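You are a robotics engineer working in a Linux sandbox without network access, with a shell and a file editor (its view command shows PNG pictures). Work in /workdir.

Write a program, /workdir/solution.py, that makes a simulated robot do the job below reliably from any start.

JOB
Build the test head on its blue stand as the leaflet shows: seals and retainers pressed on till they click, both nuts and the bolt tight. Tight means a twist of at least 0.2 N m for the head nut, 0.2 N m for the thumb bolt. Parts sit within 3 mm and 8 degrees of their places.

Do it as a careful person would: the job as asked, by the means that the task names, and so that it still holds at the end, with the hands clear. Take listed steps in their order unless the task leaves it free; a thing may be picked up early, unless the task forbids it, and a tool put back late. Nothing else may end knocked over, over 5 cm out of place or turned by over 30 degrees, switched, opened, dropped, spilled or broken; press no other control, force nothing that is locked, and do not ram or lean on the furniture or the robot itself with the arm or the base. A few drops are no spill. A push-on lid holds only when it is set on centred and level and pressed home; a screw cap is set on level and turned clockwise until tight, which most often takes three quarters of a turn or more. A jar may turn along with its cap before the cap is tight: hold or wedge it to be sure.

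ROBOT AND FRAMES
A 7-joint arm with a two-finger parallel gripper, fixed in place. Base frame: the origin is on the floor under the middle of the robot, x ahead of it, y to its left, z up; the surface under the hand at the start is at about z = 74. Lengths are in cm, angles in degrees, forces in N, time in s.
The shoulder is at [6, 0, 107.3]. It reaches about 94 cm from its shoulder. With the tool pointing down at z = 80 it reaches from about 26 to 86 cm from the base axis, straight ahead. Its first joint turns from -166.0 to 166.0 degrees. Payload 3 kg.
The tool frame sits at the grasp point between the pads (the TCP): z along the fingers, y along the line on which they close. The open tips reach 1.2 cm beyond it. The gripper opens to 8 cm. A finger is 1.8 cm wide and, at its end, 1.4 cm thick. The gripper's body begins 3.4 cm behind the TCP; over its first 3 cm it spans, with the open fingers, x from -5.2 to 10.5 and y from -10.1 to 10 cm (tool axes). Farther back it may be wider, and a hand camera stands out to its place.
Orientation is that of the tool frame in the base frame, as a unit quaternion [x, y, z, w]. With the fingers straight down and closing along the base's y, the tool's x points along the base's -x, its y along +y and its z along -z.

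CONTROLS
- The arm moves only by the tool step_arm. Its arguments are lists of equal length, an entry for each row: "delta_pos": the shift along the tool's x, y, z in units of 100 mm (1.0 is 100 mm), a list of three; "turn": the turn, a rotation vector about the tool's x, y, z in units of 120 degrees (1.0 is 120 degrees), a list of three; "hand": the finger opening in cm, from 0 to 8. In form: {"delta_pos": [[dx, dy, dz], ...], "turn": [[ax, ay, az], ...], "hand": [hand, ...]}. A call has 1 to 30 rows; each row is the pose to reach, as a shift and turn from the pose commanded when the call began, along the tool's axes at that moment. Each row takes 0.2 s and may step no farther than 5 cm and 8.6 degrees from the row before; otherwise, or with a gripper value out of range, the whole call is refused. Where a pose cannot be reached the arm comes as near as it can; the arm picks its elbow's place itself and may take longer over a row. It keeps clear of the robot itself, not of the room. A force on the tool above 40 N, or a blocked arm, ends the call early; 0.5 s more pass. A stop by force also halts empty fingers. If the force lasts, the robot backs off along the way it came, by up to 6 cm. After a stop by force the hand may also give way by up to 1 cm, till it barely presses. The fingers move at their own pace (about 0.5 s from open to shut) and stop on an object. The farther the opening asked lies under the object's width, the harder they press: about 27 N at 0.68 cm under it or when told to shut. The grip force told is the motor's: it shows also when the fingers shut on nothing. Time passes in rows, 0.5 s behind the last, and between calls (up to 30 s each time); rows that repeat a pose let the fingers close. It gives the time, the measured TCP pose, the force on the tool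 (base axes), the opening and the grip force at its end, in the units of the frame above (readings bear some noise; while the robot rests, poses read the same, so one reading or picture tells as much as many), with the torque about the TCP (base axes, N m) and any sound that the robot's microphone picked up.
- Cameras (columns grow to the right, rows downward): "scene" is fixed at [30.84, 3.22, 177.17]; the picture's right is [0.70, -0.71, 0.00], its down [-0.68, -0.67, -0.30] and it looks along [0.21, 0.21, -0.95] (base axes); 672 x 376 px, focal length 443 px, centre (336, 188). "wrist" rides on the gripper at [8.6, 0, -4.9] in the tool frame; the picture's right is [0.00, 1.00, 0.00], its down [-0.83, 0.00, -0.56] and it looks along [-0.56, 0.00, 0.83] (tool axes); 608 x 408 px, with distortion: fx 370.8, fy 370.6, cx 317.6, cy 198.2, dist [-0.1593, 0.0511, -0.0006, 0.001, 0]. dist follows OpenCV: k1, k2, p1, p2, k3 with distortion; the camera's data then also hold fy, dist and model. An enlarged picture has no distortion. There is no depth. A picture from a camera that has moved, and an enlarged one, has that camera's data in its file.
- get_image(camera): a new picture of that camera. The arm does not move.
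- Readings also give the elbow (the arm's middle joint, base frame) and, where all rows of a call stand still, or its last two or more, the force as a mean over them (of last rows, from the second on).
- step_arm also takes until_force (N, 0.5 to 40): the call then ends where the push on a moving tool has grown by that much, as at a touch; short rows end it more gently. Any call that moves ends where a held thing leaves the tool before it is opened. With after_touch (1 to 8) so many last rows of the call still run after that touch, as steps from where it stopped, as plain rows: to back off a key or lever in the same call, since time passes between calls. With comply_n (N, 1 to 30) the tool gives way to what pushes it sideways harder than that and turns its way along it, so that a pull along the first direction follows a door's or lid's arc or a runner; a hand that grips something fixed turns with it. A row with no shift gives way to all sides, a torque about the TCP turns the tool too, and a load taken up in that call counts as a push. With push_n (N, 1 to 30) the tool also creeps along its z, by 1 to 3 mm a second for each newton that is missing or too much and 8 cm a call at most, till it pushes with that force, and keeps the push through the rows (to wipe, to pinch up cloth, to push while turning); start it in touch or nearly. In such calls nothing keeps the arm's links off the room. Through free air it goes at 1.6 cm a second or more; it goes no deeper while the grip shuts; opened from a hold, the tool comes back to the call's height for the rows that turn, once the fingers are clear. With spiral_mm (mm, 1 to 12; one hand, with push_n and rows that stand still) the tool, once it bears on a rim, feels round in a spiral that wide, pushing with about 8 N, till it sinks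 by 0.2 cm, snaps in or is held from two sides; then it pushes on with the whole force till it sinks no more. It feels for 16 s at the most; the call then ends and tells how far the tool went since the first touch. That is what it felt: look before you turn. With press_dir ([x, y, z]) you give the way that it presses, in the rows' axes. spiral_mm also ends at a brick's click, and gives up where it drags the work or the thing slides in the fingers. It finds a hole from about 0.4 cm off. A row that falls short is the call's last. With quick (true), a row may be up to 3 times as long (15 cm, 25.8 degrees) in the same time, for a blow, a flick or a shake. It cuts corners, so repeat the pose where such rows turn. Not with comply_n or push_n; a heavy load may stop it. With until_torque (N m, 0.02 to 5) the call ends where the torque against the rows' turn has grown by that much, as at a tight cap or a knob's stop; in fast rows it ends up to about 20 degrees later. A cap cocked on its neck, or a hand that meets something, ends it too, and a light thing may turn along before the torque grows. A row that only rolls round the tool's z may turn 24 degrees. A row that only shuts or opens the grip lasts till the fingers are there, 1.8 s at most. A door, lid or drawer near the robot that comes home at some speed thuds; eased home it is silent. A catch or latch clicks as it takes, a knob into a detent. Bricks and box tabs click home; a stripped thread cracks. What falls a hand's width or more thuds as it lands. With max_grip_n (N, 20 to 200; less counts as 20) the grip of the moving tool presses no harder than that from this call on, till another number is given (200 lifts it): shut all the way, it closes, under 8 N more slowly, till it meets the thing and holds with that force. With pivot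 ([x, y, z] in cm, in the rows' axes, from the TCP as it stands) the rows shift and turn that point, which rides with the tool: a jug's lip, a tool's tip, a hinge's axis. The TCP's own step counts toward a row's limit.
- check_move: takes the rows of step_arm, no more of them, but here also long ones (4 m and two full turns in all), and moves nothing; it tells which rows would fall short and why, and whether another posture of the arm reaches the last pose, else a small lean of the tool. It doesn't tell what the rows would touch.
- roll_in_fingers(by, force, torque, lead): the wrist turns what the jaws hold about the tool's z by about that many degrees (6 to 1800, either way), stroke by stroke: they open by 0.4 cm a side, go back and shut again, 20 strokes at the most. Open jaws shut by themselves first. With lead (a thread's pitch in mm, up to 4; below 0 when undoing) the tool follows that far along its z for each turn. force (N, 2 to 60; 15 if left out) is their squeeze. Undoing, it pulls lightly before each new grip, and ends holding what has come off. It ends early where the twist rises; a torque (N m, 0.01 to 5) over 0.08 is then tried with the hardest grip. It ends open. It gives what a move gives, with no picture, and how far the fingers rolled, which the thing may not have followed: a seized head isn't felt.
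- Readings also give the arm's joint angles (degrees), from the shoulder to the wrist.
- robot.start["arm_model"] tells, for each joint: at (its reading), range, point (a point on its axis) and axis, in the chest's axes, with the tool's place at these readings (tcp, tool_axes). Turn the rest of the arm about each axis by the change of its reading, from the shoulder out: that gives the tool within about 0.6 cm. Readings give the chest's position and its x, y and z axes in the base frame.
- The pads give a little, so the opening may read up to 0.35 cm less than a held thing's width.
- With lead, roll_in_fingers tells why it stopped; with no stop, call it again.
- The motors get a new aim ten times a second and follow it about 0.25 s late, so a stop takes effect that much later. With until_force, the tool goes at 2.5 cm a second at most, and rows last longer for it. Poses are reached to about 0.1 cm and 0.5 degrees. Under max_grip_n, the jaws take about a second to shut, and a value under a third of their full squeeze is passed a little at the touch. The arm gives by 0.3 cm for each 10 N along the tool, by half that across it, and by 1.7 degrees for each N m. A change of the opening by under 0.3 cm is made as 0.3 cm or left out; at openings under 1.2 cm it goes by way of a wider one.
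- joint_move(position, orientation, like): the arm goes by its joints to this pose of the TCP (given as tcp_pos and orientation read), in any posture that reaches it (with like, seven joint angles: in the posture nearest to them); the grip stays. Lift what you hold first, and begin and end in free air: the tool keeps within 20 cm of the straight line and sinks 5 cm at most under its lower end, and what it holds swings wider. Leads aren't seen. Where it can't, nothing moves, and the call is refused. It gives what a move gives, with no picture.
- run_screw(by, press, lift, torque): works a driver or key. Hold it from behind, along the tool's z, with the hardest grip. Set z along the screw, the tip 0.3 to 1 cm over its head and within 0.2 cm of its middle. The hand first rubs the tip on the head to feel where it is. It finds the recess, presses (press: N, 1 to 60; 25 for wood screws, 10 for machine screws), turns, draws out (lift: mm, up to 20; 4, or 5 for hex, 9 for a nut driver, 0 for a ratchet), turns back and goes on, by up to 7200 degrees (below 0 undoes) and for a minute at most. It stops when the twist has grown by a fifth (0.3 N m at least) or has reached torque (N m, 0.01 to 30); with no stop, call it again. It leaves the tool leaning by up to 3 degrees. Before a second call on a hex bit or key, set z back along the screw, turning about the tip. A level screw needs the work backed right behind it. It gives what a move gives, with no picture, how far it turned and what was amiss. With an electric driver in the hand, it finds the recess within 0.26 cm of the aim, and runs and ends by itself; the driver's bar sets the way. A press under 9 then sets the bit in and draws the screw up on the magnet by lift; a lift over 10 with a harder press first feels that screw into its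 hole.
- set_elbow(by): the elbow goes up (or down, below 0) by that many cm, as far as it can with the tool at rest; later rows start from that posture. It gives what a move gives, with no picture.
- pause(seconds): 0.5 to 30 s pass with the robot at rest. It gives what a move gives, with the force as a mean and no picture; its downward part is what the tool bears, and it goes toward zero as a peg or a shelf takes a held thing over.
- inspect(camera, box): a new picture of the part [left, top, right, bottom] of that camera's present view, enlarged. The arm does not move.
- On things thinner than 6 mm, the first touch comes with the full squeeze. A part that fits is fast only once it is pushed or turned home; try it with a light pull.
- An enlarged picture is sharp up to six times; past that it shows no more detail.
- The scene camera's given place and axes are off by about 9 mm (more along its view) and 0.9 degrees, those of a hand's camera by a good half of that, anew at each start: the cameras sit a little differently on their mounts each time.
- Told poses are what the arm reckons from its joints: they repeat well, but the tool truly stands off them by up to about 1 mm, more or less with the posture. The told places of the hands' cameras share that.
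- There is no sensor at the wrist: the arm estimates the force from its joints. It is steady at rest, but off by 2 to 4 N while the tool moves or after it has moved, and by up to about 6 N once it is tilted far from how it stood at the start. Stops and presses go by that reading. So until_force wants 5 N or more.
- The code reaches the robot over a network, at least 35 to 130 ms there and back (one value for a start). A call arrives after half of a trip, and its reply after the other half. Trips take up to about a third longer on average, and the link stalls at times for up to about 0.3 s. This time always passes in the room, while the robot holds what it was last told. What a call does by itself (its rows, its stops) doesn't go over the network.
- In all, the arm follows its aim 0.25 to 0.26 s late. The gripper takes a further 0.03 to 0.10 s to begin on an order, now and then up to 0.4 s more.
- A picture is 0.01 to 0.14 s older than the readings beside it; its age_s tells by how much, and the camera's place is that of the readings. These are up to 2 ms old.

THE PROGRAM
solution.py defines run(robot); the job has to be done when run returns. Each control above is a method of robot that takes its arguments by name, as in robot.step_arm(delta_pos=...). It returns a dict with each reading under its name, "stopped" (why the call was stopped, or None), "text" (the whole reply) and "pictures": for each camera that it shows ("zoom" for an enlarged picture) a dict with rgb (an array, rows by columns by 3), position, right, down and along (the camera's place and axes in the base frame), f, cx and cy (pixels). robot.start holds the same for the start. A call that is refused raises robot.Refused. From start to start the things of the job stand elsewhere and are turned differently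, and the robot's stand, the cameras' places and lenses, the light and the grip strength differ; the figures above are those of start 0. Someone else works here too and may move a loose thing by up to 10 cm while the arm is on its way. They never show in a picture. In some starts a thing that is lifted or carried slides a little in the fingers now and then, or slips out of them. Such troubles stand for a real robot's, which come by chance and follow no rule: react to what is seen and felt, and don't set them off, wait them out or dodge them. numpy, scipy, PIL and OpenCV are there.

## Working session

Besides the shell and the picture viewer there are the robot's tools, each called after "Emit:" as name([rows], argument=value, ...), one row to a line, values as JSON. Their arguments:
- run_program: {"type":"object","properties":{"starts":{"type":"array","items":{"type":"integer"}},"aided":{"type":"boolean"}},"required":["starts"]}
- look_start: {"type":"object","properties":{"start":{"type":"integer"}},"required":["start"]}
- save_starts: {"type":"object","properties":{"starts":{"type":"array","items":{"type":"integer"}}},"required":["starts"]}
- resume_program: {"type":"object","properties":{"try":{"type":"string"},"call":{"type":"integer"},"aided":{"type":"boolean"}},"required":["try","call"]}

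Start 0 reads:
time: 0.0
tcp_pos: [22.44, 33.46, 103.56]
orientation: [0.0, 1.0, 0.0, -0.001]
wrist_force: [0.0, 0.0, 0.0]
moment: [0.0, 0.0, 0.0]
finger_gap: 8.0
grasp_force: 0.0
joint angles: [62.6, -28.6, 1.2, 152.8, 0.7, 55.9, 63.3]
elbow: [2.2, -6.89, 139.0]
chest position: [-0.01, -0.02, 107.28]
chest axes: [[1.0, 0.0002, 0.0], [-0.0002, 1.0, 0.0], [0.0, 0.0, 1.0]]
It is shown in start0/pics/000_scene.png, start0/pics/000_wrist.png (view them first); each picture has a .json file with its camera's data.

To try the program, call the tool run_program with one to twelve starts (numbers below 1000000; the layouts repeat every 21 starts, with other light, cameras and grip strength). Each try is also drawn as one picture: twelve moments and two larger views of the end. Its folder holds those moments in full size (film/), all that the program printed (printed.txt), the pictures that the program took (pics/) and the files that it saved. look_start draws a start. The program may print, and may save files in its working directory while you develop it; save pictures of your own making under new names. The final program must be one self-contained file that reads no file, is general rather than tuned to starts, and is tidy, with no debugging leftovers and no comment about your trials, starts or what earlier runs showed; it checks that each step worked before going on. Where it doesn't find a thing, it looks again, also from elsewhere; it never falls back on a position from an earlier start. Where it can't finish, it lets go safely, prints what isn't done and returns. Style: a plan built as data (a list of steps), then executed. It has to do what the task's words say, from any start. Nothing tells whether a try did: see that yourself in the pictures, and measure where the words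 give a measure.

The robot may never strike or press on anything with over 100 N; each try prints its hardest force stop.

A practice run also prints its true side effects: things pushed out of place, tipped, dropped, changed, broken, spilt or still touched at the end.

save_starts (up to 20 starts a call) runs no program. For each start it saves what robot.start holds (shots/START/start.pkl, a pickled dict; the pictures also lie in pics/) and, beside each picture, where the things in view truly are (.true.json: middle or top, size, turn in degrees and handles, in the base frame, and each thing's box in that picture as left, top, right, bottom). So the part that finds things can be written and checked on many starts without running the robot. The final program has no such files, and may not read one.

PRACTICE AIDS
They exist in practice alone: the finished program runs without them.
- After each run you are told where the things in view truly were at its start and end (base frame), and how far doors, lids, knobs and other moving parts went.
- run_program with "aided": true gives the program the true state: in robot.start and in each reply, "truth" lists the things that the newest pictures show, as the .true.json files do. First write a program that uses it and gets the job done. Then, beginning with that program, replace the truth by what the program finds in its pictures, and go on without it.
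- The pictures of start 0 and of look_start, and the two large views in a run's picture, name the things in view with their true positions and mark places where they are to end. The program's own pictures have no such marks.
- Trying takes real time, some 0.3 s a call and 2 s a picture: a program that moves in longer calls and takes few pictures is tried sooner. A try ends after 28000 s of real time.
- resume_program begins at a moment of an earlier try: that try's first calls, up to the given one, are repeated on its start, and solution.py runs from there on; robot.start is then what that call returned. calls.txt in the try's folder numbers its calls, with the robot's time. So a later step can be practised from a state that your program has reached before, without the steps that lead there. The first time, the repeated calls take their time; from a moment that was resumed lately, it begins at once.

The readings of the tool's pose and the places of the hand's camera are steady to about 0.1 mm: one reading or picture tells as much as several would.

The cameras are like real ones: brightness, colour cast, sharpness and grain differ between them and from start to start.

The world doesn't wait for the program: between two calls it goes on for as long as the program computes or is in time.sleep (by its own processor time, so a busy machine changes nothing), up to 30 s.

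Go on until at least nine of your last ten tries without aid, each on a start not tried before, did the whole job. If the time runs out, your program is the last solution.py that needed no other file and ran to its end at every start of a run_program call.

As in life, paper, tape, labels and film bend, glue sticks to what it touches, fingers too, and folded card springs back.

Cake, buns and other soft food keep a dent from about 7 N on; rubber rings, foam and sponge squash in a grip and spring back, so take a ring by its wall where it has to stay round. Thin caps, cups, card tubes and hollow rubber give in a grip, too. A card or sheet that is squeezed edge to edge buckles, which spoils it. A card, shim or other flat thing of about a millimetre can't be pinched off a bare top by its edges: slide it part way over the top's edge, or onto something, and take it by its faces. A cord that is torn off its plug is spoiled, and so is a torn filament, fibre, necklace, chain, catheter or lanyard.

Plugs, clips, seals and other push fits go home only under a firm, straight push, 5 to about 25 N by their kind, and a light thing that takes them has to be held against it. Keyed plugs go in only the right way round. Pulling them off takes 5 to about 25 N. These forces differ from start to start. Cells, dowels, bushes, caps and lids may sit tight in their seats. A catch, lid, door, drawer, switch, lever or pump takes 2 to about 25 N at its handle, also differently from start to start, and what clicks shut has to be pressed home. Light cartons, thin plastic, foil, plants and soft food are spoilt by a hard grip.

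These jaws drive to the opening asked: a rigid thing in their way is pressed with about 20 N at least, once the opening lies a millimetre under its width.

```bash
cd /workdir; ls -laR . | head -50; cat start0/pics/*.json; nproc; free -g; python3 -V
```

```text
.:
total 16
drwxr-xr-x  4 agent agent 4096 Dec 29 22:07 .
drwxr-xr-x 22 root  root  4096 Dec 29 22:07 ..
drwxr-xr-x  2 agent agent 4096 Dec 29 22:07 pics
drwxr-xr-x  3 agent agent 4096 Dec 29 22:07 start0

./pics:
total 8
drwxr-xr-x 2 agent agent 4096 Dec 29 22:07 .
drwxr-xr-x 4 agent agent 4096 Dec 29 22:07 ..

./start0:
total 12
drwxr-xr-x 3 agent agent 4096 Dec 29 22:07 .
drwxr-xr-x 4 agent agent 4096 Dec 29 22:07 ..
drwxr-xr-x 2 agent agent 4096 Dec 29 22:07 pics

./start0/pics:
total 736
drwxr-xr-x 2 agent agent   4096 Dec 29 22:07 .
drwxr-xr-x 3 agent agent   4096 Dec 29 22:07 ..
-rw-r--r-- 1 agent agent    193 Jan  1  1970 000_scene.json
-rw-r--r-- 1 agent agent 402197 Jan  1  1970 000_scene.png
-rw-r--r-- 1 agent agent    270 Jan  1  1970 000_wrist.json
-rw-r--r-- 1 agent agent 330920 Jan  1  1970 000_wrist.png
{"position": [30.84, 3.22, 177.17], "right": [0.6992, -0.715, 0.0], "down": [-0.6822, -0.6672, -0.299], "along": [0.2138, 0.2091, -0.9542], "f": 442.8, "cx": 336.0, "cy": 188.0, "age_s": 0.091}{"position": [13.85, 33.42, 108.46], "right": [0.001, 1.0, -0.0017], "down": [0.8267, 0.0002, 0.5626], "along": [0.5626, -0.002, -0.8267], "f": 370.8, "cx": 317.6, "cy": 198.2, "fy": 370.6, "dist": [-0.1593, 0.0511, -0.0006, 0.001, 0], "model": "radial", "age_s": 0.044}2
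               total        used        free      shared  buff/cache   available
Mem:               3           0           3           0           0           3
Swap:              0           0           0
Python 3.13.15
```

View /workdir/start0/pics/000_scene.png

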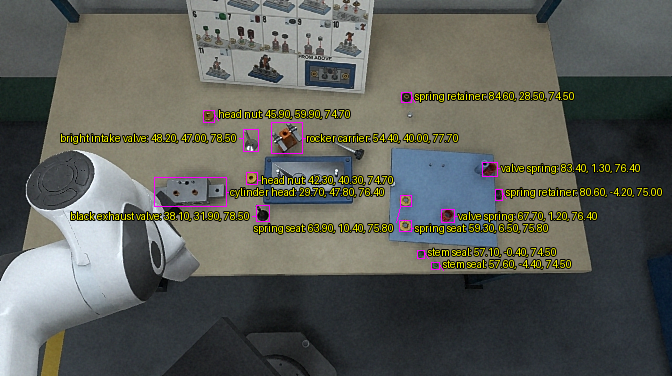

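View /workdir/start0/pics/000_wrist.png

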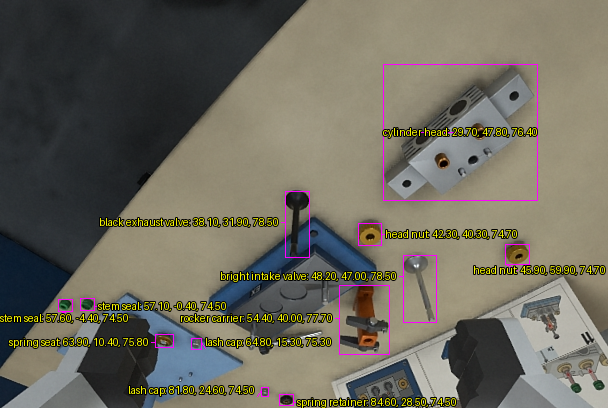

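Emit:
save_starts(starts=[0,1,2,3,4,5,6,7,8,9,10,11,12,13,14,15,16,17,18,19])

```text
shots/0: start.pkl, pics/000_scene.true.json, pics/000_wrist.true.json
shots/1: start.pkl, pics/000_scene.true.json, pics/000_wrist.true.json
shots/2: start.pkl, pics/000_scene.true.json, pics/000_wrist.true.json
shots/3: start.pkl, pics/000_scene.true.json, pics/000_wrist.true.json
shots/4: start.pkl, pics/000_scene.true.json, pics/000_wrist.true.json
shots/5: start.pkl, pics/000_scene.true.json, pics/000_wrist.true.json
shots/6: start.pkl, pics/000_scene.true.json, pics/000_wrist.true.json
shots/7: start.pkl, pics/000_scene.true.json, pics/000_wrist.true.json
shots/8: start.pkl, pics/000_scene.true.json, pics/000_wrist.true.json
shots/9: start.pkl, pics/000_scene.true.json, pics/000_wrist.true.json
shots/10: start.pkl, pics/000_scene.true.json, pics/000_wrist.true.json
shots/11: start.pkl, pics/000_scene.true.json, pics/000_wrist.true.json
shots/12: start.pkl, pics/000_scene.true.json, pics/000_wrist.true.json
shots/13: start.pkl, pics/000_scene.true.json, pics/000_wrist.true.json
shots/14: start.pkl, pics/000_scene.true.json, pics/000_wrist.true.json
shots/15: start.pkl, pics/000_scene.true.json, pics/000_wrist.true.json
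shots/16: start.pkl, pics/000_scene.true.json, pics/000_wrist.true.json
shots/17: start.pkl, pics/000_scene.true.json, pics/000_wrist.true.json
shots/18: start.pkl, pics/000_scene.true.json, pics/000_wrist.true.json
shots/19: start.pkl, pics/000_scene.true.json, pics/000_wrist.true.json
```

```bash
cd /workdir; ls -R shots | head -30; cat shots/0/pics/*scene*.true.json; python3 -c "
import pickle
d=pickle.load(open('shots/0/start.pkl','rb'))
for k,v in d.items():
    if k=='pictures':
        for c,p in v.items(): print(c,{a:(b if a!='rgb' else b.shape) for a,b in p.items()})
    else: print(k,v)
"; pip list 2>/dev/null
```

```text
shots:
0
1
10
11
12
13
14
15
16
17
18
19
2
3
4
5
6
7
8
9

shots/0:
pics
start.pkl

shots/0/pics:
000_scene.json
000_scene.png
000_scene.true.json
{"time_s": 0.0, "things": [{"name": "bright intake valve", "centre": [48.2, 47.0, 78.5], "size": [3.2, 3.2, 9.0], "yaw": -76.0, "tilt": 0, "foot_top_z": [74.0, 83.0], "box": [243, 129, 258, 151]}, {"name": "black exhaust valve", "centre": [38.1, 31.9, 78.5], "size": [2.7, 2.7, 9.0], "yaw": 86.0, "tilt": 0, "foot_top_z": [74.0, 83.0], "box": [256, 205, 269, 221]}, {"name": "cylinder head", "centre": [29.7, 47.8, 76.4], "size": [16.2, 5.6, 4.8], "yaw": -42.0, "tilt": 0, "foot_top_z": [74.0, 78.7], "box": [154, 177, 226, 206]}, {"name": "spring seat", "centre": [59.3, 6.5, 75.8], "size": [2.7, 2.6, 0.7], "yaw": -49.0, "tilt": 0, "foot_top_z": [75.5, 76.2], "box": [399, 220, 411, 231]}, {"name": "valve spring", "centre": [67.7, 1.2, 76.4], "size": [2.4, 2.3, 3.2], "yaw": 168.0, "tilt": 0, "foot_top_z": [74.8, 78.0], "box": [441, 209, 454, 222]}, {"name": "lash cap", "centre": [81.8, 24.6, 74.5], "size": [1.3, 1.3, 1.0], "yaw": 159.0, "tilt": 0, "foot_top_z": [74.0, 75.0]}, {"name": "spring seat", "centre":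 [63.9, 10.4, 75.8], "size": [2.7, 2.6, 0.7], "yaw": -49.0, "tilt": 0, "foot_top_z": [75.5, 76.2], "box": [400, 195, 411, 206]}, {"name": "valve spring", "centre": [83.4, 1.3, 76.4], "size": [2.4, 2.3, 3.2], "yaw": 88.0, "tilt": 0, "foot_top_z": [74.8, 78.0], "box": [482, 162, 497, 176]}, {"name": "lash cap", "centre": [64.8, 15.3, 75.3], "size": [1.3, 1.3, 1.0], "yaw": 152.0, "tilt": 0, "foot_top_z": [74.8, 75.8]}, {"name": "rocker carrier", "centre": [54.4, 40.0, 77.7], "size": [6.2, 5.1, 7.4], "yaw": -9.0, "tilt": 0, "foot_top_z": [74.0, 81.4], "box": [271, 122, 302, 153]}, {"name": "stem seal", "centre": [57.1, -0.4, 74.5], "size": [1.6, 1.5, 1.0], "yaw": 52.0, "tilt": 180, "foot_top_z": [74.0, 75.1], "box": [417, 250, 424, 258]}, {"name": "spring retainer", "centre": [80.6, -4.2, 75.0], "size": [2.5, 2.4, 1.0], "yaw": 41.0, "tilt": 53, "foot_top_z": [73.7, 76.2], "box": [495, 189, 502, 200]}, {"name": "head nut", "centre": [42.3, 40.3, 74.7], "size": [2.6, 2.5, 1.5], "yaw": 104.0, "tilt": 0, "foot_top_z": [74.0, 75.5], "box": [246, 172, 257, 184]}, {"name": "stem seal", "centre": [57.6, -4.4, 74.5], "size": [1.6, 1.5, 1.0], "yaw": -71.0, "tilt": 0, "foot_top_z": [74.0, 75.0], "box": [431, 262, 439, 269]}, {"name": "spring retainer", "centre": [84.6, 28.5, 74.5], "size": [2.5, 2.4, 1.0], "yaw": 60.0, "tilt": 0, "foot_top_z": [74.0, 75.0], "box": [401, 92, 411, 102]}, {"name": "head nut", "centre": [45.9, 59.9, 74.7], "size": [2.6, 2.5, 1.5], "yaw": 150.0, "tilt": 0, "foot_top_z": [74.0, 75.5], "box": [203, 110, 214, 122]}]}stopped None
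text time: 0.0
tcp_pos: [22.44, 33.46, 103.56]
orientation: [0.0, 1.0, 0.0, -0.001]
wrist_force: [0.0, 0.0, 0.0]
moment: [0.0, 0.0, 0.0]
finger_gap: 8.0
grasp_force: 0.0
joint angles: [62.6, -28.6, 1.2, 152.8, 0.7, 55.9, 63.3]
elbow: [2.2, -6.89, 139.0]
chest position: [-0.01, -0.02, 107.28]
chest axes: [[1.0, 0.0002, 0.0], [-0.0002, 1.0, 0.0], [0.0, 0.0, 1.0]]
time 0.0
tcp_pos [22.44, 33.46, 103.56]
orientation [0.0, 1.0, 0.0, -0.001]
wrist_force [0.0, 0.0, 0.0]
moment [0.0, 0.0, 0.0]
finger_gap 8.0
grasp_force 0.0
joint angles [62.6, -28.6, 1.2, 152.8, 0.7, 55.9, 63.3]
elbow [2.2, -6.89, 139.0]
chest position [-0.01, -0.02, 107.28]
chest axes [[1.0, 0.0002, 0.0], [-0.0002, 1.0, 0.0], [0.0, 0.0, 1.0]]
scene {'position': array([ 30.84,   3.22, 177.17]), 'right': array([ 0.6992, -0.715 ,  0.    ]), 'down': array([-0.6822, -0.6672, -0.299 ]), 'along': array([ 0.2138,  0.2091, -0.9542]), 'f': 442.8, 'cx': 336.0, 'cy': 188.0, 'age_s': 0.091, 'rgb': (376, 672, 3)}
wrist {'position': array([ 13.85,  33.42, 108.46]), 'right': array([ 0.001 ,  1.    , -0.0017]), 'down': array([8.267e-01, 2.000e-04, 5.626e-01]), 'along': array([ 0.5626, -0.002 , -0.8267]), 'f': 370.8, 'cx': 317.6, 'cy': 198.2, 'fy': 370.6, 'dist': array([-0.1593,  0.0511, -0.0006,  0.001 ,  0.    ]), 'model': 'radial', 'age_s': 0.044, 'rgb': (408, 608, 3)}
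arm_model {'at': [62.59, -28.63, 1.18, 152.76, 0.73, 55.94, 63.26], 'range': [[-164.0, 164.0], [-99.0, 99.0], [-164.0, 164.0], [6.0, 174.0], [-164.0, 164.0], [-33.0, 179.0], [-209.0, 119.0]], 'point': [[6.0, 0.0, 0.0], [6.0, 0.0, 0.0], [-0.97, -13.44, 27.74], [2.21, -6.94, 31.69], [18.52, 25.62, 16.97], [18.52, 25.62, 16.97], [22.47, 33.47, 6.26]], 'axis': [[0.0, 0.0, 1.0], [-0.8877, 0.4604, 0.0], [-0.2206, -0.4254, 0.8777], [-0.8959, 0.4442, -0.0099], [0.3727, 0.7391, -0.5611], [-0.8927, 0.4506, 0.0007], [-0.0012, -0.0008, -1.0]], 'slides': [False, False, False, False, False, False, False], 'tcp': [22.46, 33.46, -3.74], 'tool_axes': [[-1.0, 0.0008, 0.0012], [0.0008, 1.0, -0.0008], [-0.0012, -0.0008, -1.0]]}
```

```bash
cd /workdir; python3 -c "
from PIL import Image
for k in range(0,21,6):
    W=Image.new('RGB',(672*2,376*3))
    for i in range(6):
        if k+i<20: W.paste(Image.open(f'shots/{k+i}/pics/000_scene.png'),((i%2)*672,(i//2)*376))
    W.save(f'/tmp/s{k}.png')
"; python3 -c "
import cv2,scipy,numpy,PIL;print(cv2.__version__,scipy.__version__,numpy.__version__,PIL.__version__)"; python3 -c "import torch"; python3 -c "import sklearn"; python3 -c "import matplotlib"; which gcc g++ cc clang; ls $(python3 -c "import numpy,os;print(os.path.dirname(os.path.dirname(numpy.__file__)))")
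```

```text
4.12.0 1.16.1 2.3.5 12.3.0
OpenGL
PIL
__pycache__
absl
absl_py-2.2.2.dist-info
etils
etils-1.12.0.dist-info
fsspec
fsspec-2024.12.0.dist-info
glfw
glfw-2.10.0.dist-info
importlib_resources
importlib_resources-6.4.4.dist-info
mujoco
mujoco-3.10.0.dist-info
mujoco.libs
numpy
numpy-2.3.5.dist-info
numpy.libs
pillow-12.3.0.dist-info
pillow.libs
pyopengl-3.1.10.dist-info
scipy
scipy-1.16.1.dist-info
scipy.libs
typing_extensions-4.15.0.dist-info
typing_extensions.py
zipp
zipp-3.21.0.dist-infoTraceback (most recent call last):
  File "<string>", line 1, in <module>
    import torch
ModuleNotFoundError: No module named 'torch'
Traceback (most recent call last):
  File "<string>", line 1, in <module>
    import sklearn
ModuleNotFoundError: No module named 'sklearn'
Traceback (most recent call last):
  File "<string>", line 1, in <module>
    import matplotlib
ModuleNotFoundError: No module named 'matplotlib'
which: no gcc in (/usr/local/sbin:/usr/local/bin:/usr/sbin:/usr/bin:/sbin:/bin)
which: no g++ in (/usr/local/sbin:/usr/local/bin:/usr/sbin:/usr/bin:/sbin:/bin)
which: no cc in (/usr/local/sbin:/usr/local/bin:/usr/sbin:/usr/bin:/sbin:/bin)
which: no clang in (/usr/local/sbin:/usr/local/bin:/usr/sbin:/usr/bin:/sbin:/bin)
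```

View /tmp/s0.png

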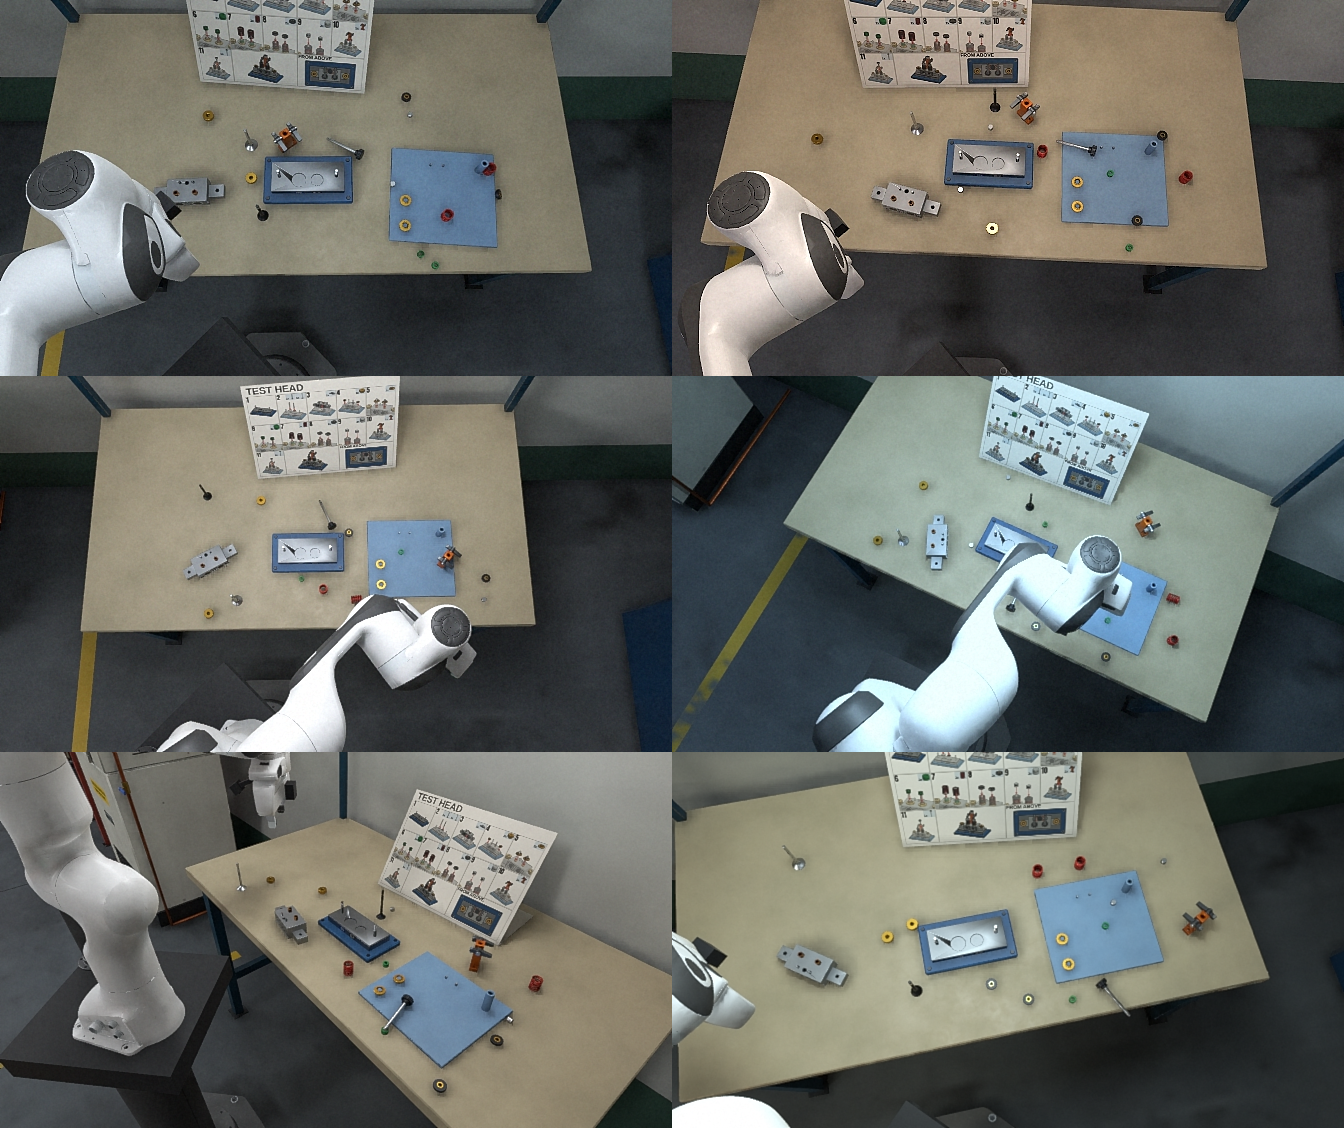

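View /tmp/s6.png

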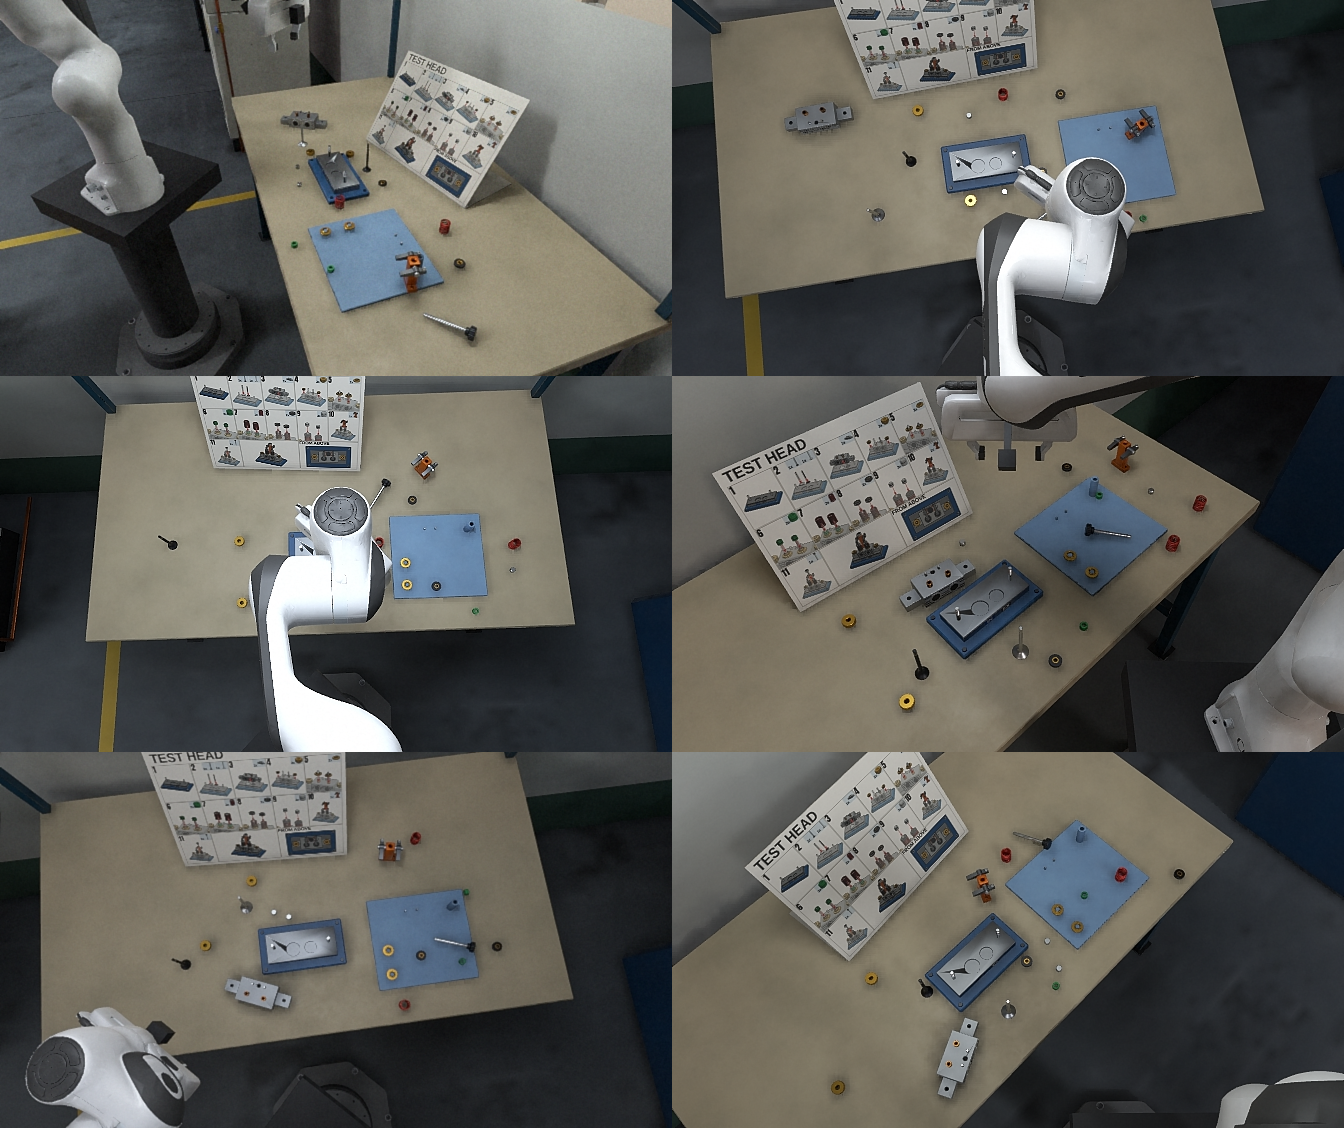

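View /tmp/s12.png

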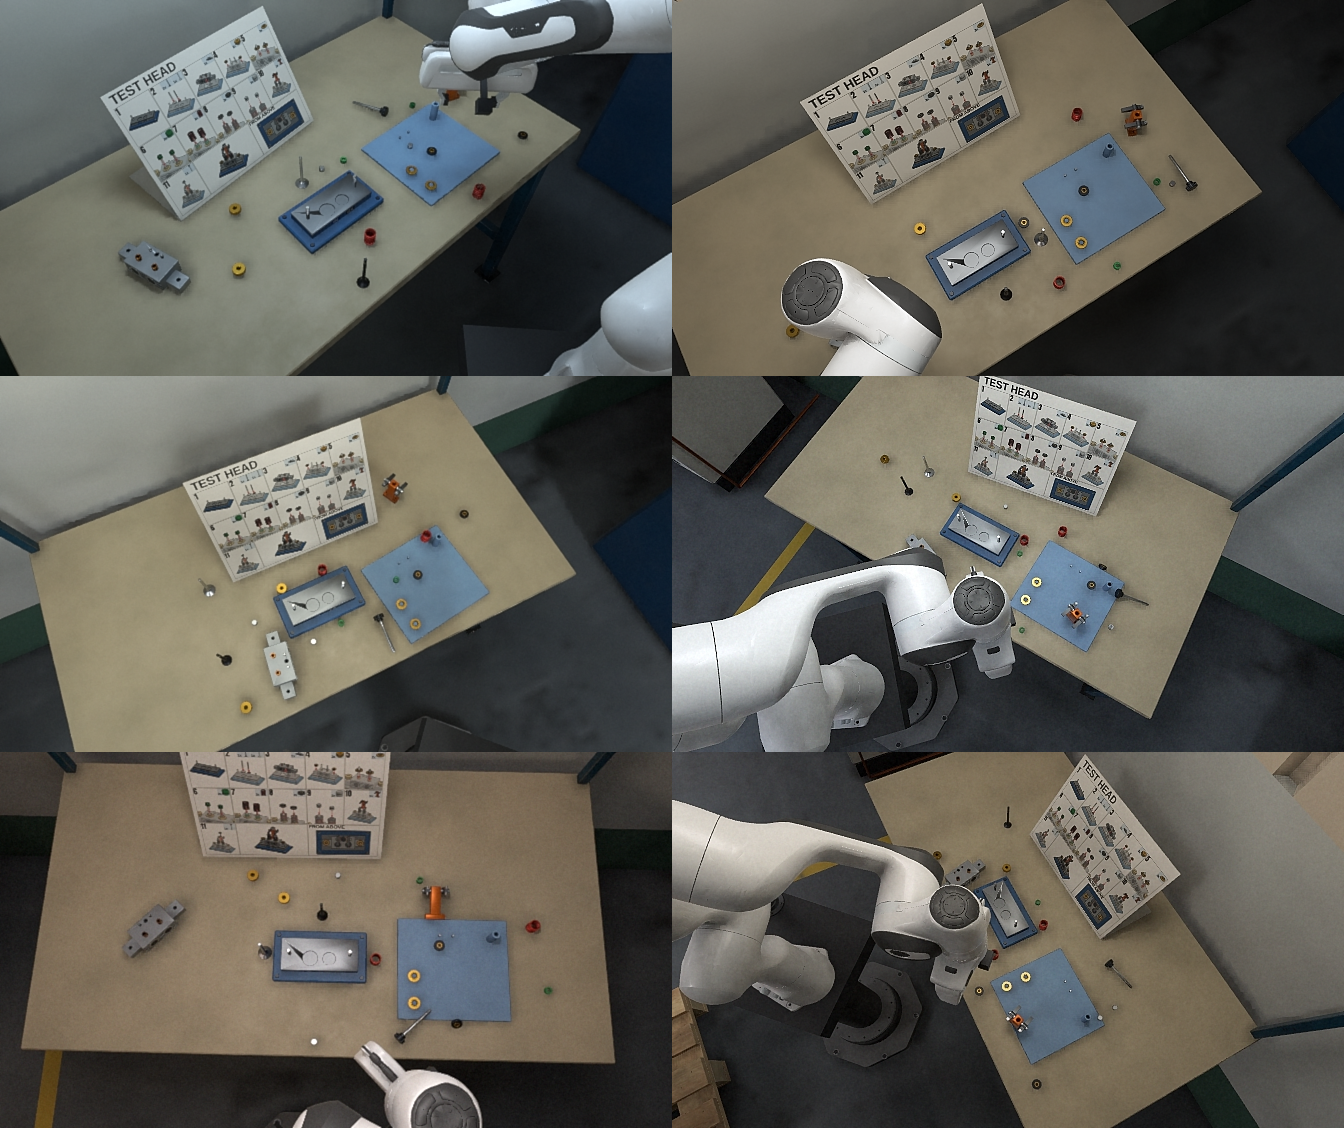

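```bash
cd /workdir; python3 -c "
import json,pickle
for s in range(20):
    d=pickle.load(open(f'shots/{s}/start.pkl','rb'))
    print('==',s,d['tcp_pos'],d['orientation'],d['joint angles'],d['chest position'], 'cam',d['pictures']['scene']['position'],d['pictures']['scene']['f'],d['pictures']['scene'].get('dist'),d['pictures']['wrist']['f'],d['pictures']['wrist']['rgb'].shape,d['pictures']['scene']['rgb'].shape)
    T={}
    for c in ['scene','wrist']:
        for t in json.load(open(f'shots/{s}/pics/000_{c}.true.json'))['things']:
            T[(t['name'],tuple(t['centre']))]=t
    print('; '.join(f\"{k[0]} {t['centre'][0]:.0f},{t['centre'][1]:.0f} z{t['foot_top_z'][0]} t{t['tilt']}\" for k,t in sorted(T.items())))
"
```

```text
== 0 [22.44, 33.46, 103.56] [0.0, 1.0, 0.0, -0.001] [62.6, -28.6, 1.2, 152.8, 0.7, 55.9, 63.3] [-0.01, -0.02, 107.28] cam [ 30.84   3.22 177.17] 442.8 None 370.8 (408, 608, 3) (376, 672, 3)
black exhaust valve 38,32 z74.0 t0; bright intake valve 48,47 z74.0 t0; cylinder head 30,48 z74.0 t0; head nut 42,40 z74.0 t0; head nut 46,60 z74.0 t0; lash cap 65,15 z74.8 t0; lash cap 82,25 z74.0 t0; rocker carrier 54,40 z74.0 t0; spring retainer 81,-4 z73.7 t53; spring retainer 85,28 z74.0 t0; spring seat 59,6 z75.5 t0; spring seat 64,10 z75.5 t0; stem seal 57,-0 z74.0 t180; stem seal 58,-4 z74.0 t0; valve spring 68,1 z74.8 t0; valve spring 83,1 z74.8 t0
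== 1 [14.48, 42.54, 104.62] [0.0, 1.0, 0.001, 0.0] [77.3, -18.0, 1.4, 142.0, 0.5, 56.0, 78.4] [0.0, -0.01, 107.31] cam [ 25.26  11.8  183.75] 482.2 None 370.8 (408, 608, 3) (376, 672, 3)
black exhaust valve 63,55 z74.0 t0; bright intake valve 45,64 z74.0 t0; cylinder head 31,51 z74.0 t0; head nut 25,77 z74.0 t0; head nut 41,32 z74.0 t0; lash cap 42,44 z74.0 t0; lash cap 58,52 z74.0 t0; rocker carrier 66,48 z74.0 t0; spring retainer 67,11 z74.8 t0; spring retainer 88,21 z74.8 t0; spring seat 59,23 z75.5 t0; spring seat 64,27 z75.5 t0; stem seal 62,8 z74.0 t0; stem seal 71,23 z74.8 t0; valve spring 63,38 z74.0 t0; valve spring 84,10 z74.0 t0
== 2 [54.08, -12.35, 106.72] [0.001, 1.0, 0.0, -0.001] [18.8, -9.9, -32.0, 128.7, -6.0, 60.0, -9.7] [-0.0, 0.01, 107.32] cam [ 33.84  -4.99 219.28] 516.5 None 370.8 (408, 608, 3) (376, 672, 3)
black exhaust valve 46,61 z74.0 t0; bright intake valve 31,32 z74.0 t0; cylinder head 33,45 z74.0 t0; head nut 23,34 z74.0 t0; head nut 57,48 z74.0 t0; lash cap 70,-12 z74.0 t0; lash cap 80,-19 z74.0 t0; rocker carrier 81,-4 z74.8 t0; spring retainer 68,22 z74.0 t0; spring retainer 86,-16 z74.0 t0; spring seat 63,5 z75.5 t0; spring seat 67,9 z75.5 t0; stem seal 74,7 z74.8 t0; thumb bolt 67,31 z72.8 t84; valve spring 50,16 z74.0 t0; valve spring 55,7 z73.5 t90
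== 3 [44.53, -20.12, 105.37] [0.0, 1.0, 0.0, -0.001] [5.0, -21.4, -31.0, 140.7, -12.7, 58.6, -17.5] [0.0, 0.01, 107.29] cam [ 14.47 -17.68 214.9 ] 516.5 None 370.8 (408, 608, 3) (376, 672, 3)
black exhaust valve 72,2 z74.0 t0; bright intake valve 46,30 z74.0 t0; cylinder head 50,21 z74.0 t0; head nut 43,37 z74.0 t0; head nut 64,33 z74.0 t0; lash cap 53,12 z74.0 t0; lash cap 77,12 z74.0 t0; rocker carrier 80,-31 z74.0 t0; spring retainer 40,-14 z74.0 t0; spring retainer 40,-35 z74.0 t0; spring seat 48,-21 z75.5 t0; spring seat 54,-21 z75.5 t0; stem seal 50,-31 z74.8 t0; stem seal 68,-4 z74.0 t0; valve spring 52,-49 z74.0 t0; valve spring 63,-45 z74.0 t90
== 4 [26.03, 45.41, 101.91] [0.0, 1.0, 0.0, 0.0] [64.4, -5.2, 1.7, 132.8, 0.2, 52.3, 66.0] [0.02, -0.01, 107.31] cam [ 52.69 -52.17 143.41] 409.7 None 370.8 (408, 608, 3) (376, 672, 3)
black exhaust valve 54,43 z74.0 t0; bright intake valve 10,53 z74.0 t0; cylinder head 30,35 z74.0 t0; head nut 18,58 z74.0 t0; head nut 36,53 z74.0 t0; lash cap 57,46 z74.0 t0; lash cap 82,8 z73.8 t90; rocker carrier 78,24 z74.0 t0; spring retainer 66,-10 z74.0 t0; spring retainer 79,2 z74.0 t0; spring seat 55,12 z75.5 t0; spring seat 59,16 z75.5 t0; stem seal 56,22 z74.0 t0; stem seal 56,2 z74.0 t0; valve spring 47,19 z74.0 t0; valve spring 90,18 z74.0 t0
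== 5 [17.01, 49.68, 111.17] [0.001, 1.0, 0.0, 0.0] [77.1, -8.3, 0.4, 122.0, 0.0, 66.2, 77.5] [0.01, 0.0, 107.31] cam [ 27.77   4.17 187.2 ] 516.5 None 370.8 (408, 608, 3) (376, 672, 3)
black exhaust valve 36,34 z74.0 t0; bright intake valve 46,75 z74.0 t0; cylinder head 28,56 z74.0 t0; head nut 42,46 z74.0 t0; head nut 48,43 z74.0 t0; lash cap 78,7 z74.8 t0; lash cap 94,3 z74.0 t0; rocker carrier 83,-10 z74.0 t0; spring retainer 46,20 z74.0 t0; spring retainer 48,12 z74.0 t0; spring seat 59,8 z75.5 t0; spring seat 64,13 z75.5 t0; stem seal 53,4 z74.0 t0; stem seal 72,6 z74.8 t0; valve spring 75,26 z74.0 t0; valve spring 82,19 z74.0 t0
== 6 [37.54, 30.4, 111.03] [0.0, 1.0, 0.0, 0.0] [42.6, -20.7, 1.2, 134.6, 0.5, 66.1, 43.5] [-0.0, 0.01, 107.32] cam [ 91.62 -52.24 142.09] 397.9 None 370.8 (408, 608, 3) (376, 672, 3)
black exhaust valve 58,38 z74.0 t0; bright intake valve 33,42 z74.0 t0; cylinder head 27,54 z74.0 t0; head nut 39,38 z74.0 t0; head nut 50,43 z74.0 t0; lash cap 39,30 z74.0 t0; lash cap 44,23 z74.0 t0; rocker carrier 82,3 z74.8 t0; spring retainer 64,34 z74.0 t0; spring retainer 90,13 z74.0 t0; spring seat 59,8 z75.5 t0; spring seat 64,13 z75.5 t0; stem seal 54,2 z74.0 t0; stem seal 66,-1 z74.8 t0; valve spring 58,20 z74.0 t0; valve spring 84,23 z74.0 t0
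== 7 [43.46, 19.43, 106.2] [0.0, 1.0, 0.0, 0.0] [27.3, -21.2, 0.1, 142.4, 0.0, 58.7, 27.4] [0.01, 0.0, 107.3] cam [ 30.37  22.57 189.66] 480.3 None 370.8 (408, 608, 3) (376, 672, 3)
black exhaust valve 38,56 z74.0 t0; bright intake valve 23,55 z74.0 t0; cylinder head 33,81 z74.0 t0; head nut 38,39 z74.0 t0; head nut 49,63 z74.0 t0; lash cap 45,33 z74.0 t0; lash cap 55,52 z74.0 t0; rocker carrier 76,17 z74.8 t0; spring retainer 54,29 z74.0 t0; spring retainer 73,37 z74.0 t0; spring seat 56,17 z75.5 t0; spring seat 60,21 z75.5 t0; stem seal 37,29 z74.0 t0; stem seal 59,3 z74.0 t0; valve spring 57,6 z74.0 t0; valve spring 64,48 z74.0 t0
== 8 [36.74, 31.74, 107.93] [0.0, 1.0, 0.0, 0.001] [44.1, -18.6, 1.7, 137.4, 0.6, 61.2, 45.4] [0.01, 0.01, 107.31] cam [ 24.27  21.09 186.52] 417.8 None 370.8 (408, 608, 3) (376, 672, 3)
black exhaust valve 13,74 z74.0 t0; bright intake valve 43,51 z74.0 t0; cylinder head 38,28 z74.0 t0; head nut 15,48 z74.0 t0; head nut 27,61 z74.0 t0; lash cap 53,41 z74.0 t0; lash cap 72,1 z74.0 t0; rocker carrier 76,38 z74.0 t0; spring retainer 54,13 z74.8 t0; spring retainer 68,34 z74.0 t0; spring seat 49,19 z75.5 t0; spring seat 53,23 z75.5 t0; stem seal 49,48 z74.0 t0; stem seal 56,1 z74.0 t0; valve spring 52,32 z74.0 t0; valve spring 77,5 z74.0 t0
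== 9 [35.58, 43.22, 106.65] [0.0, 1.0, 0.0, 0.0] [55.2, -3.7, 0.4, 123.7, 0.0, 60.1, 55.5] [-0.0, -0.0, 107.31] cam [-28.73  40.39 163.04] 516.5 None 370.8 (408, 608, 3) (376, 672, 3)
black exhaust valve 13,59 z74.0 t0; bright intake valve 18,41 z74.0 t0; cylinder head 32,58 z74.0 t0; head nut 7,61 z74.0 t0; head nut 23,74 z74.0 t0; lash cap 43,54 z74.0 t0; lash cap 60,12 z74.0 t0; rocker carrier 68,18 z74.0 t0; spring retainer 16,35 z74.0 t0; spring retainer 67,31 z74.0 t0; spring seat 35,27 z75.5 t0; spring seat 39,31 z75.5 t0; stem seal 23,29 z74.0 t0; stem seal 57,24 z74.8 t0; valve spring 43,9 z74.0 t0; valve spring 55,1 z74.0 t0
== 10 [8.72, 44.94, 102.83] [0.0, 1.0, 0.0, 0.0] [66.4, -14.5, 19.7, 140.4, 6.0, 53.4, 81.9] [0.01, 0.0, 107.31] cam [ 31.08  23.96 180.84] 424.4 None 370.8 (408, 608, 3) (376, 672, 3)
black exhaust valve 20,61 z74.0 t0; bright intake valve 40,59 z74.0 t0; cylinder head 25,42 z74.0 t0; head nut 27,60 z74.0 t0; head nut 46,62 z74.0 t0; lash cap 44,52 z74.0 t0; lash cap 45,48 z74.0 t0; rocker carrier 73,38 z74.0 t0; spring retainer 57,16 z74.8 t0; spring retainer 71,2 z74.0 t0; spring seat 49,19 z75.5 t0; spring seat 53,23 z75.5 t0; stem seal 62,7 z74.8 t0; stem seal 78,16 z73.7 t90; valve spring 45,12 z74.0 t0; valve spring 81,35 z74.0 t0
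== 11 [6.31, 53.9, 103.17] [0.0, 1.0, 0.001, -0.001] [87.2, 0.9, 2.5, 123.5, 0.0, 55.5, 89.6] [0.02, 0.0, 107.3] cam [ 12.82  32.71 181.16] 510.2 None 370.8 (408, 608, 3) (376, 672, 3)
black exhaust valve 41,52 z74.0 t0; bright intake valve 37,34 z74.0 t0; cylinder head 27,44 z74.0 t0; head nut 21,69 z74.0 t0; head nut 44,64 z74.0 t0; lash cap 46,23 z74.0 t0; lash cap 53,26 z74.0 t0; rocker carrier 65,40 z74.0 t0; spring retainer 48,30 z74.0 t0; spring retainer 69,-6 z74.0 t0; spring seat 56,19 z75.5 t0; spring seat 60,23 z75.5 t0; stem seal 42,24 z74.0 t0; stem seal 64,17 z74.8 t0; valve spring 68,8 z74.8 t0; valve spring 74,35 z74.0 t0
== 12 [49.27, 22.68, 100.86] [0.0, 1.0, 0.0, 0.0] [27.5, -5.6, 0.2, 135.0, 0.0, 50.6, 27.6] [-0.0, -0.01, 107.31] cam [-27.01  43.31 166.54] 516.5 None 370.8 (408, 608, 3) (376, 672, 3)
black exhaust valve 24,41 z74.0 t0; bright intake valve 49,56 z74.0 t0; cylinder head 24,83 z74.0 t0; head nut 25,66 z74.0 t0; head nut 40,69 z74.0 t0; lash cap 53,51 z74.0 t0; lash cap 61,30 z74.8 t0; rocker carrier 81,19 z74.0 t0; spring retainer 60,25 z74.8 t0; spring retainer 68,2 z74.0 t0; spring seat 49,26 z75.5 t0; spring seat 53,30 z75.5 t0; stem seal 56,46 z74.0 t0; stem seal 77,29 z74.0 t180; valve spring 34,40 z74.0 t0; valve spring 48,16 z74.0 t0
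== 13 [21.44, 50.58, 106.11] [0.0, 1.0, 0.0, 0.0] [73.0, -2.6, 0.1, 123.1, 0.0, 59.4, 73.0] [0.01, 0.0, 107.3] cam [ 19.05  27.61 188.27] 516.5 None 370.8 (408, 608, 3) (376, 672, 3)
black exhaust valve 34,33 z74.0 t0; bright intake valve 48,28 z74.0 t0; cylinder head 16,59 z74.0 t0; head nut 16,75 z74.0 t0; head nut 44,55 z74.0 t0; lash cap 31,59 z74.0 t0; lash cap 68,1 z74.0 t0; rocker carrier 80,13 z74.0 t0; spring retainer 51,33 z74.0 t0; spring retainer 61,21 z74.8 t0; spring seat 49,19 z75.5 t0; spring seat 53,23 z75.5 t0; stem seal 46,10 z74.0 t0; stem seal 68,4 z74.0 t180; valve spring 39,22 z74.0 t0; valve spring 80,26 z74.0 t0
== 14 [-3.29, 45.79, 104.97] [-0.003, 1.0, -0.001, 0.002] [54.1, -17.5, 45.3, 135.3, 14.4, 58.1, 90.0] [0.01, -0.01, 107.29] cam [  8.4   41.65 179.44] 420.9 None 370.8 (408, 608, 3) (376, 672, 3)
black exhaust valve 12,71 z74.0 t0; bright intake valve 27,83 z74.0 t0; cylinder head 16,58 z74.0 t0; head nut 4,62 z74.0 t0; head nut 34,65 z74.0 t0; lash cap 23,68 z74.0 t0; lash cap 24,53 z74.0 t0; rocker carrier 70,47 z74.0 t0; spring retainer 49,34 z74.8 t0; spring retainer 71,26 z74.0 t0; spring seat 36,30 z75.5 t0; spring seat 40,35 z75.5 t0; stem seal 30,48 z74.0 t0; stem seal 46,38 z74.8 t0; valve spring 42,57 z74.0 t0; valve spring 60,34 z74.8 t0
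== 15 [44.16, 2.44, 102.34] [0.002, 1.0, 0.002, 0.001] [3.6, -25.8, 0.0, 152.4, 0.2, 53.2, 3.7] [0.02, -0.01, 107.29] cam [ 44.96  -9.08 183.73] 388.8 None 370.8 (408, 608, 3) (376, 672, 3)
black exhaust valve 30,54 z74.0 t0; bright intake valve 38,59 z74.0 t0; cylinder head 31,31 z74.0 t0; head nut 25,66 z74.0 t0; head nut 44,47 z74.0 t0; lash cap 58,41 z74.0 t0; lash cap 76,-2 z74.0 t180; rocker carrier 66,3 z74.8 t0; spring retainer 75,10 z74.8 t0; spring retainer 80,15 z73.3 t53; spring seat 56,11 z75.5 t0; spring seat 60,15 z75.5 t0; stem seal 52,4 z74.0 t0; stem seal 58,25 z74.0 t0; valve spring 60,28 z74.0 t0; valve spring 72,28 z74.0 t0
== 16 [39.01, 10.8, 108.52] [-0.001, 1.0, 0.0, 0.001] [20.0, -37.1, -1.7, 151.4, -1.2, 65.7, 19.1] [-0.01, -0.01, 107.31] cam [ 34.95  22.38 190.38] 516.5 None 370.8 (408, 608, 3) (376, 672, 3)
black exhaust valve 55,48 z74.0 t0; bright intake valve 40,50 z74.0 t0; cylinder head 25,72 z74.0 t0; head nut 50,66 z74.0 t0; head nut 52,57 z74.0 t0; lash cap 34,28 z74.0 t0; lash cap 64,52 z74.0 t0; rocker carrier 76,32 z72.0 t70; spring retainer 60,10 z73.5 t48; spring retainer 69,24 z74.8 t0; spring seat 56,19 z75.5 t0; spring seat 60,23 z75.5 t0; stem seal 78,38 z74.0 t0; stem seal 80,0 z74.0 t0; valve spring 57,32 z74.0 t0; valve spring 88,13 z74.0 t0
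== 17 [51.24, 12.28, 100.93] [0.0, 1.0, 0.0, 0.0] [15.1, -8.9, 0.1, 138.6, 0.0, 50.3, 15.2] [-0.01, -0.0, 107.31] cam [ 64.47  -7.46 177.17] 372.2 None 370.8 (408, 608, 3) (376, 672, 3)
black exhaust valve 42,68 z74.0 t0; bright intake valve 45,29 z74.0 t0; cylinder head 36,44 z74.0 t0; head nut 25,49 z74.0 t0; head nut 47,52 z74.0 t0; lash cap 86,16 z74.8 t0; lash cap 90,20 z74.0 t0; rocker carrier 66,7 z74.8 t0; spring retainer 52,12 z74.0 t0; spring retainer 75,-6 z74.0 t0; spring seat 59,16 z75.5 t0; spring seat 64,20 z75.5 t0; stem seal 46,19 z74.0 t0; stem seal 60,44 z74.0 t0; valve spring 53,23 z74.0 t0; valve spring 64,37 z74.0 t0
== 18 [7.41, 53.7, 104.33] [-0.001, 1.0, -0.001, 0.0] [86.0, -0.1, 2.5, 122.9, 0.1, 57.3, 88.3] [0.02, 0.02, 107.3] cam [ 26.57   4.37 187.14] 479.0 None 370.8 (408, 608, 3) (376, 672, 3)
black exhaust valve 28,51 z74.0 t0; bright intake valve 55,51 z74.0 t0; cylinder head 9,82 z74.0 t0; head nut 18,59 z74.0 t0; head nut 22,70 z74.0 t0; lash cap 34,40 z74.0 t0; lash cap 66,43 z74.0 t0; rocker carrier 77,10 z74.0 t0; spring retainer 62,22 z74.8 t0; spring retainer 68,30 z74.8 t0; spring seat 49,26 z75.5 t0; spring seat 53,30 z75.5 t0; stem seal 45,20 z74.0 t0; stem seal 75,33 z74.0 t0; valve spring 49,38 z74.0 t0; valve spring 58,25 z74.8 t0
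== 19 [21.76, 36.42, 108.61] [0.0, 1.0, 0.0, 0.0] [65.7, -27.3, 0.8, 143.9, 0.4, 63.3, 66.2] [0.02, 0.02, 107.31] cam [ 19.67  17.62 179.76] 516.5 None 370.8 (408, 608, 3) (376, 672, 3)
black exhaust valve 39,71 z74.0 t0; bright intake valve 65,47 z74.0 t0; cylinder head 40,56 z74.0 t0; head nut 37,40 z74.0 t0; head nut 57,43 z74.0 t0; lash cap 45,18 z74.0 t0; lash cap 65,32 z74.0 t0; rocker carrier 87,-0 z74.0 t0; spring retainer 65,-4 z74.0 t0; spring retainer 86,32 z74.0 t0; spring seat 59,16 z75.5 t0; spring seat 64,20 z75.5 t0; stem seal 66,14 z74.8 t0; stem seal 90,24 z74.0 t0; valve spring 48,30 z74.0 t0; valve spring 62,4 z74.0 t90
```

```bash
mkdir -p /workdir/dev; cd /workdir; cat > solution.py <<'EOF'
import numpy as np, pickle
from PIL import Image
def run(robot):
    s=robot.start
    print(s.keys())
    print([t for t in s.get('truth',[])] if isinstance(s.get('truth'),list) else s.get('truth'))
    boxes=[[235,0,405,110],[240,10,325,60],[320,0,405,55],[245,45,330,105],[320,45,405,100],[265,140,355,210],[360,135,470,225]]
    for i,b in enumerate(boxes):
        r=robot.inspect(camera='scene',box=b)
        p=r['pictures']['zoom']
        print({k:(v if k!='rgb' else v.shape) for k,v in p.items()}, r['text'], r.keys())
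        Image.fromarray(p['rgb']).save(f'z{i}.png')
    print([m for m in dir(robot) if not m.startswith('_')])
EOF
```

```text
(no output)
```

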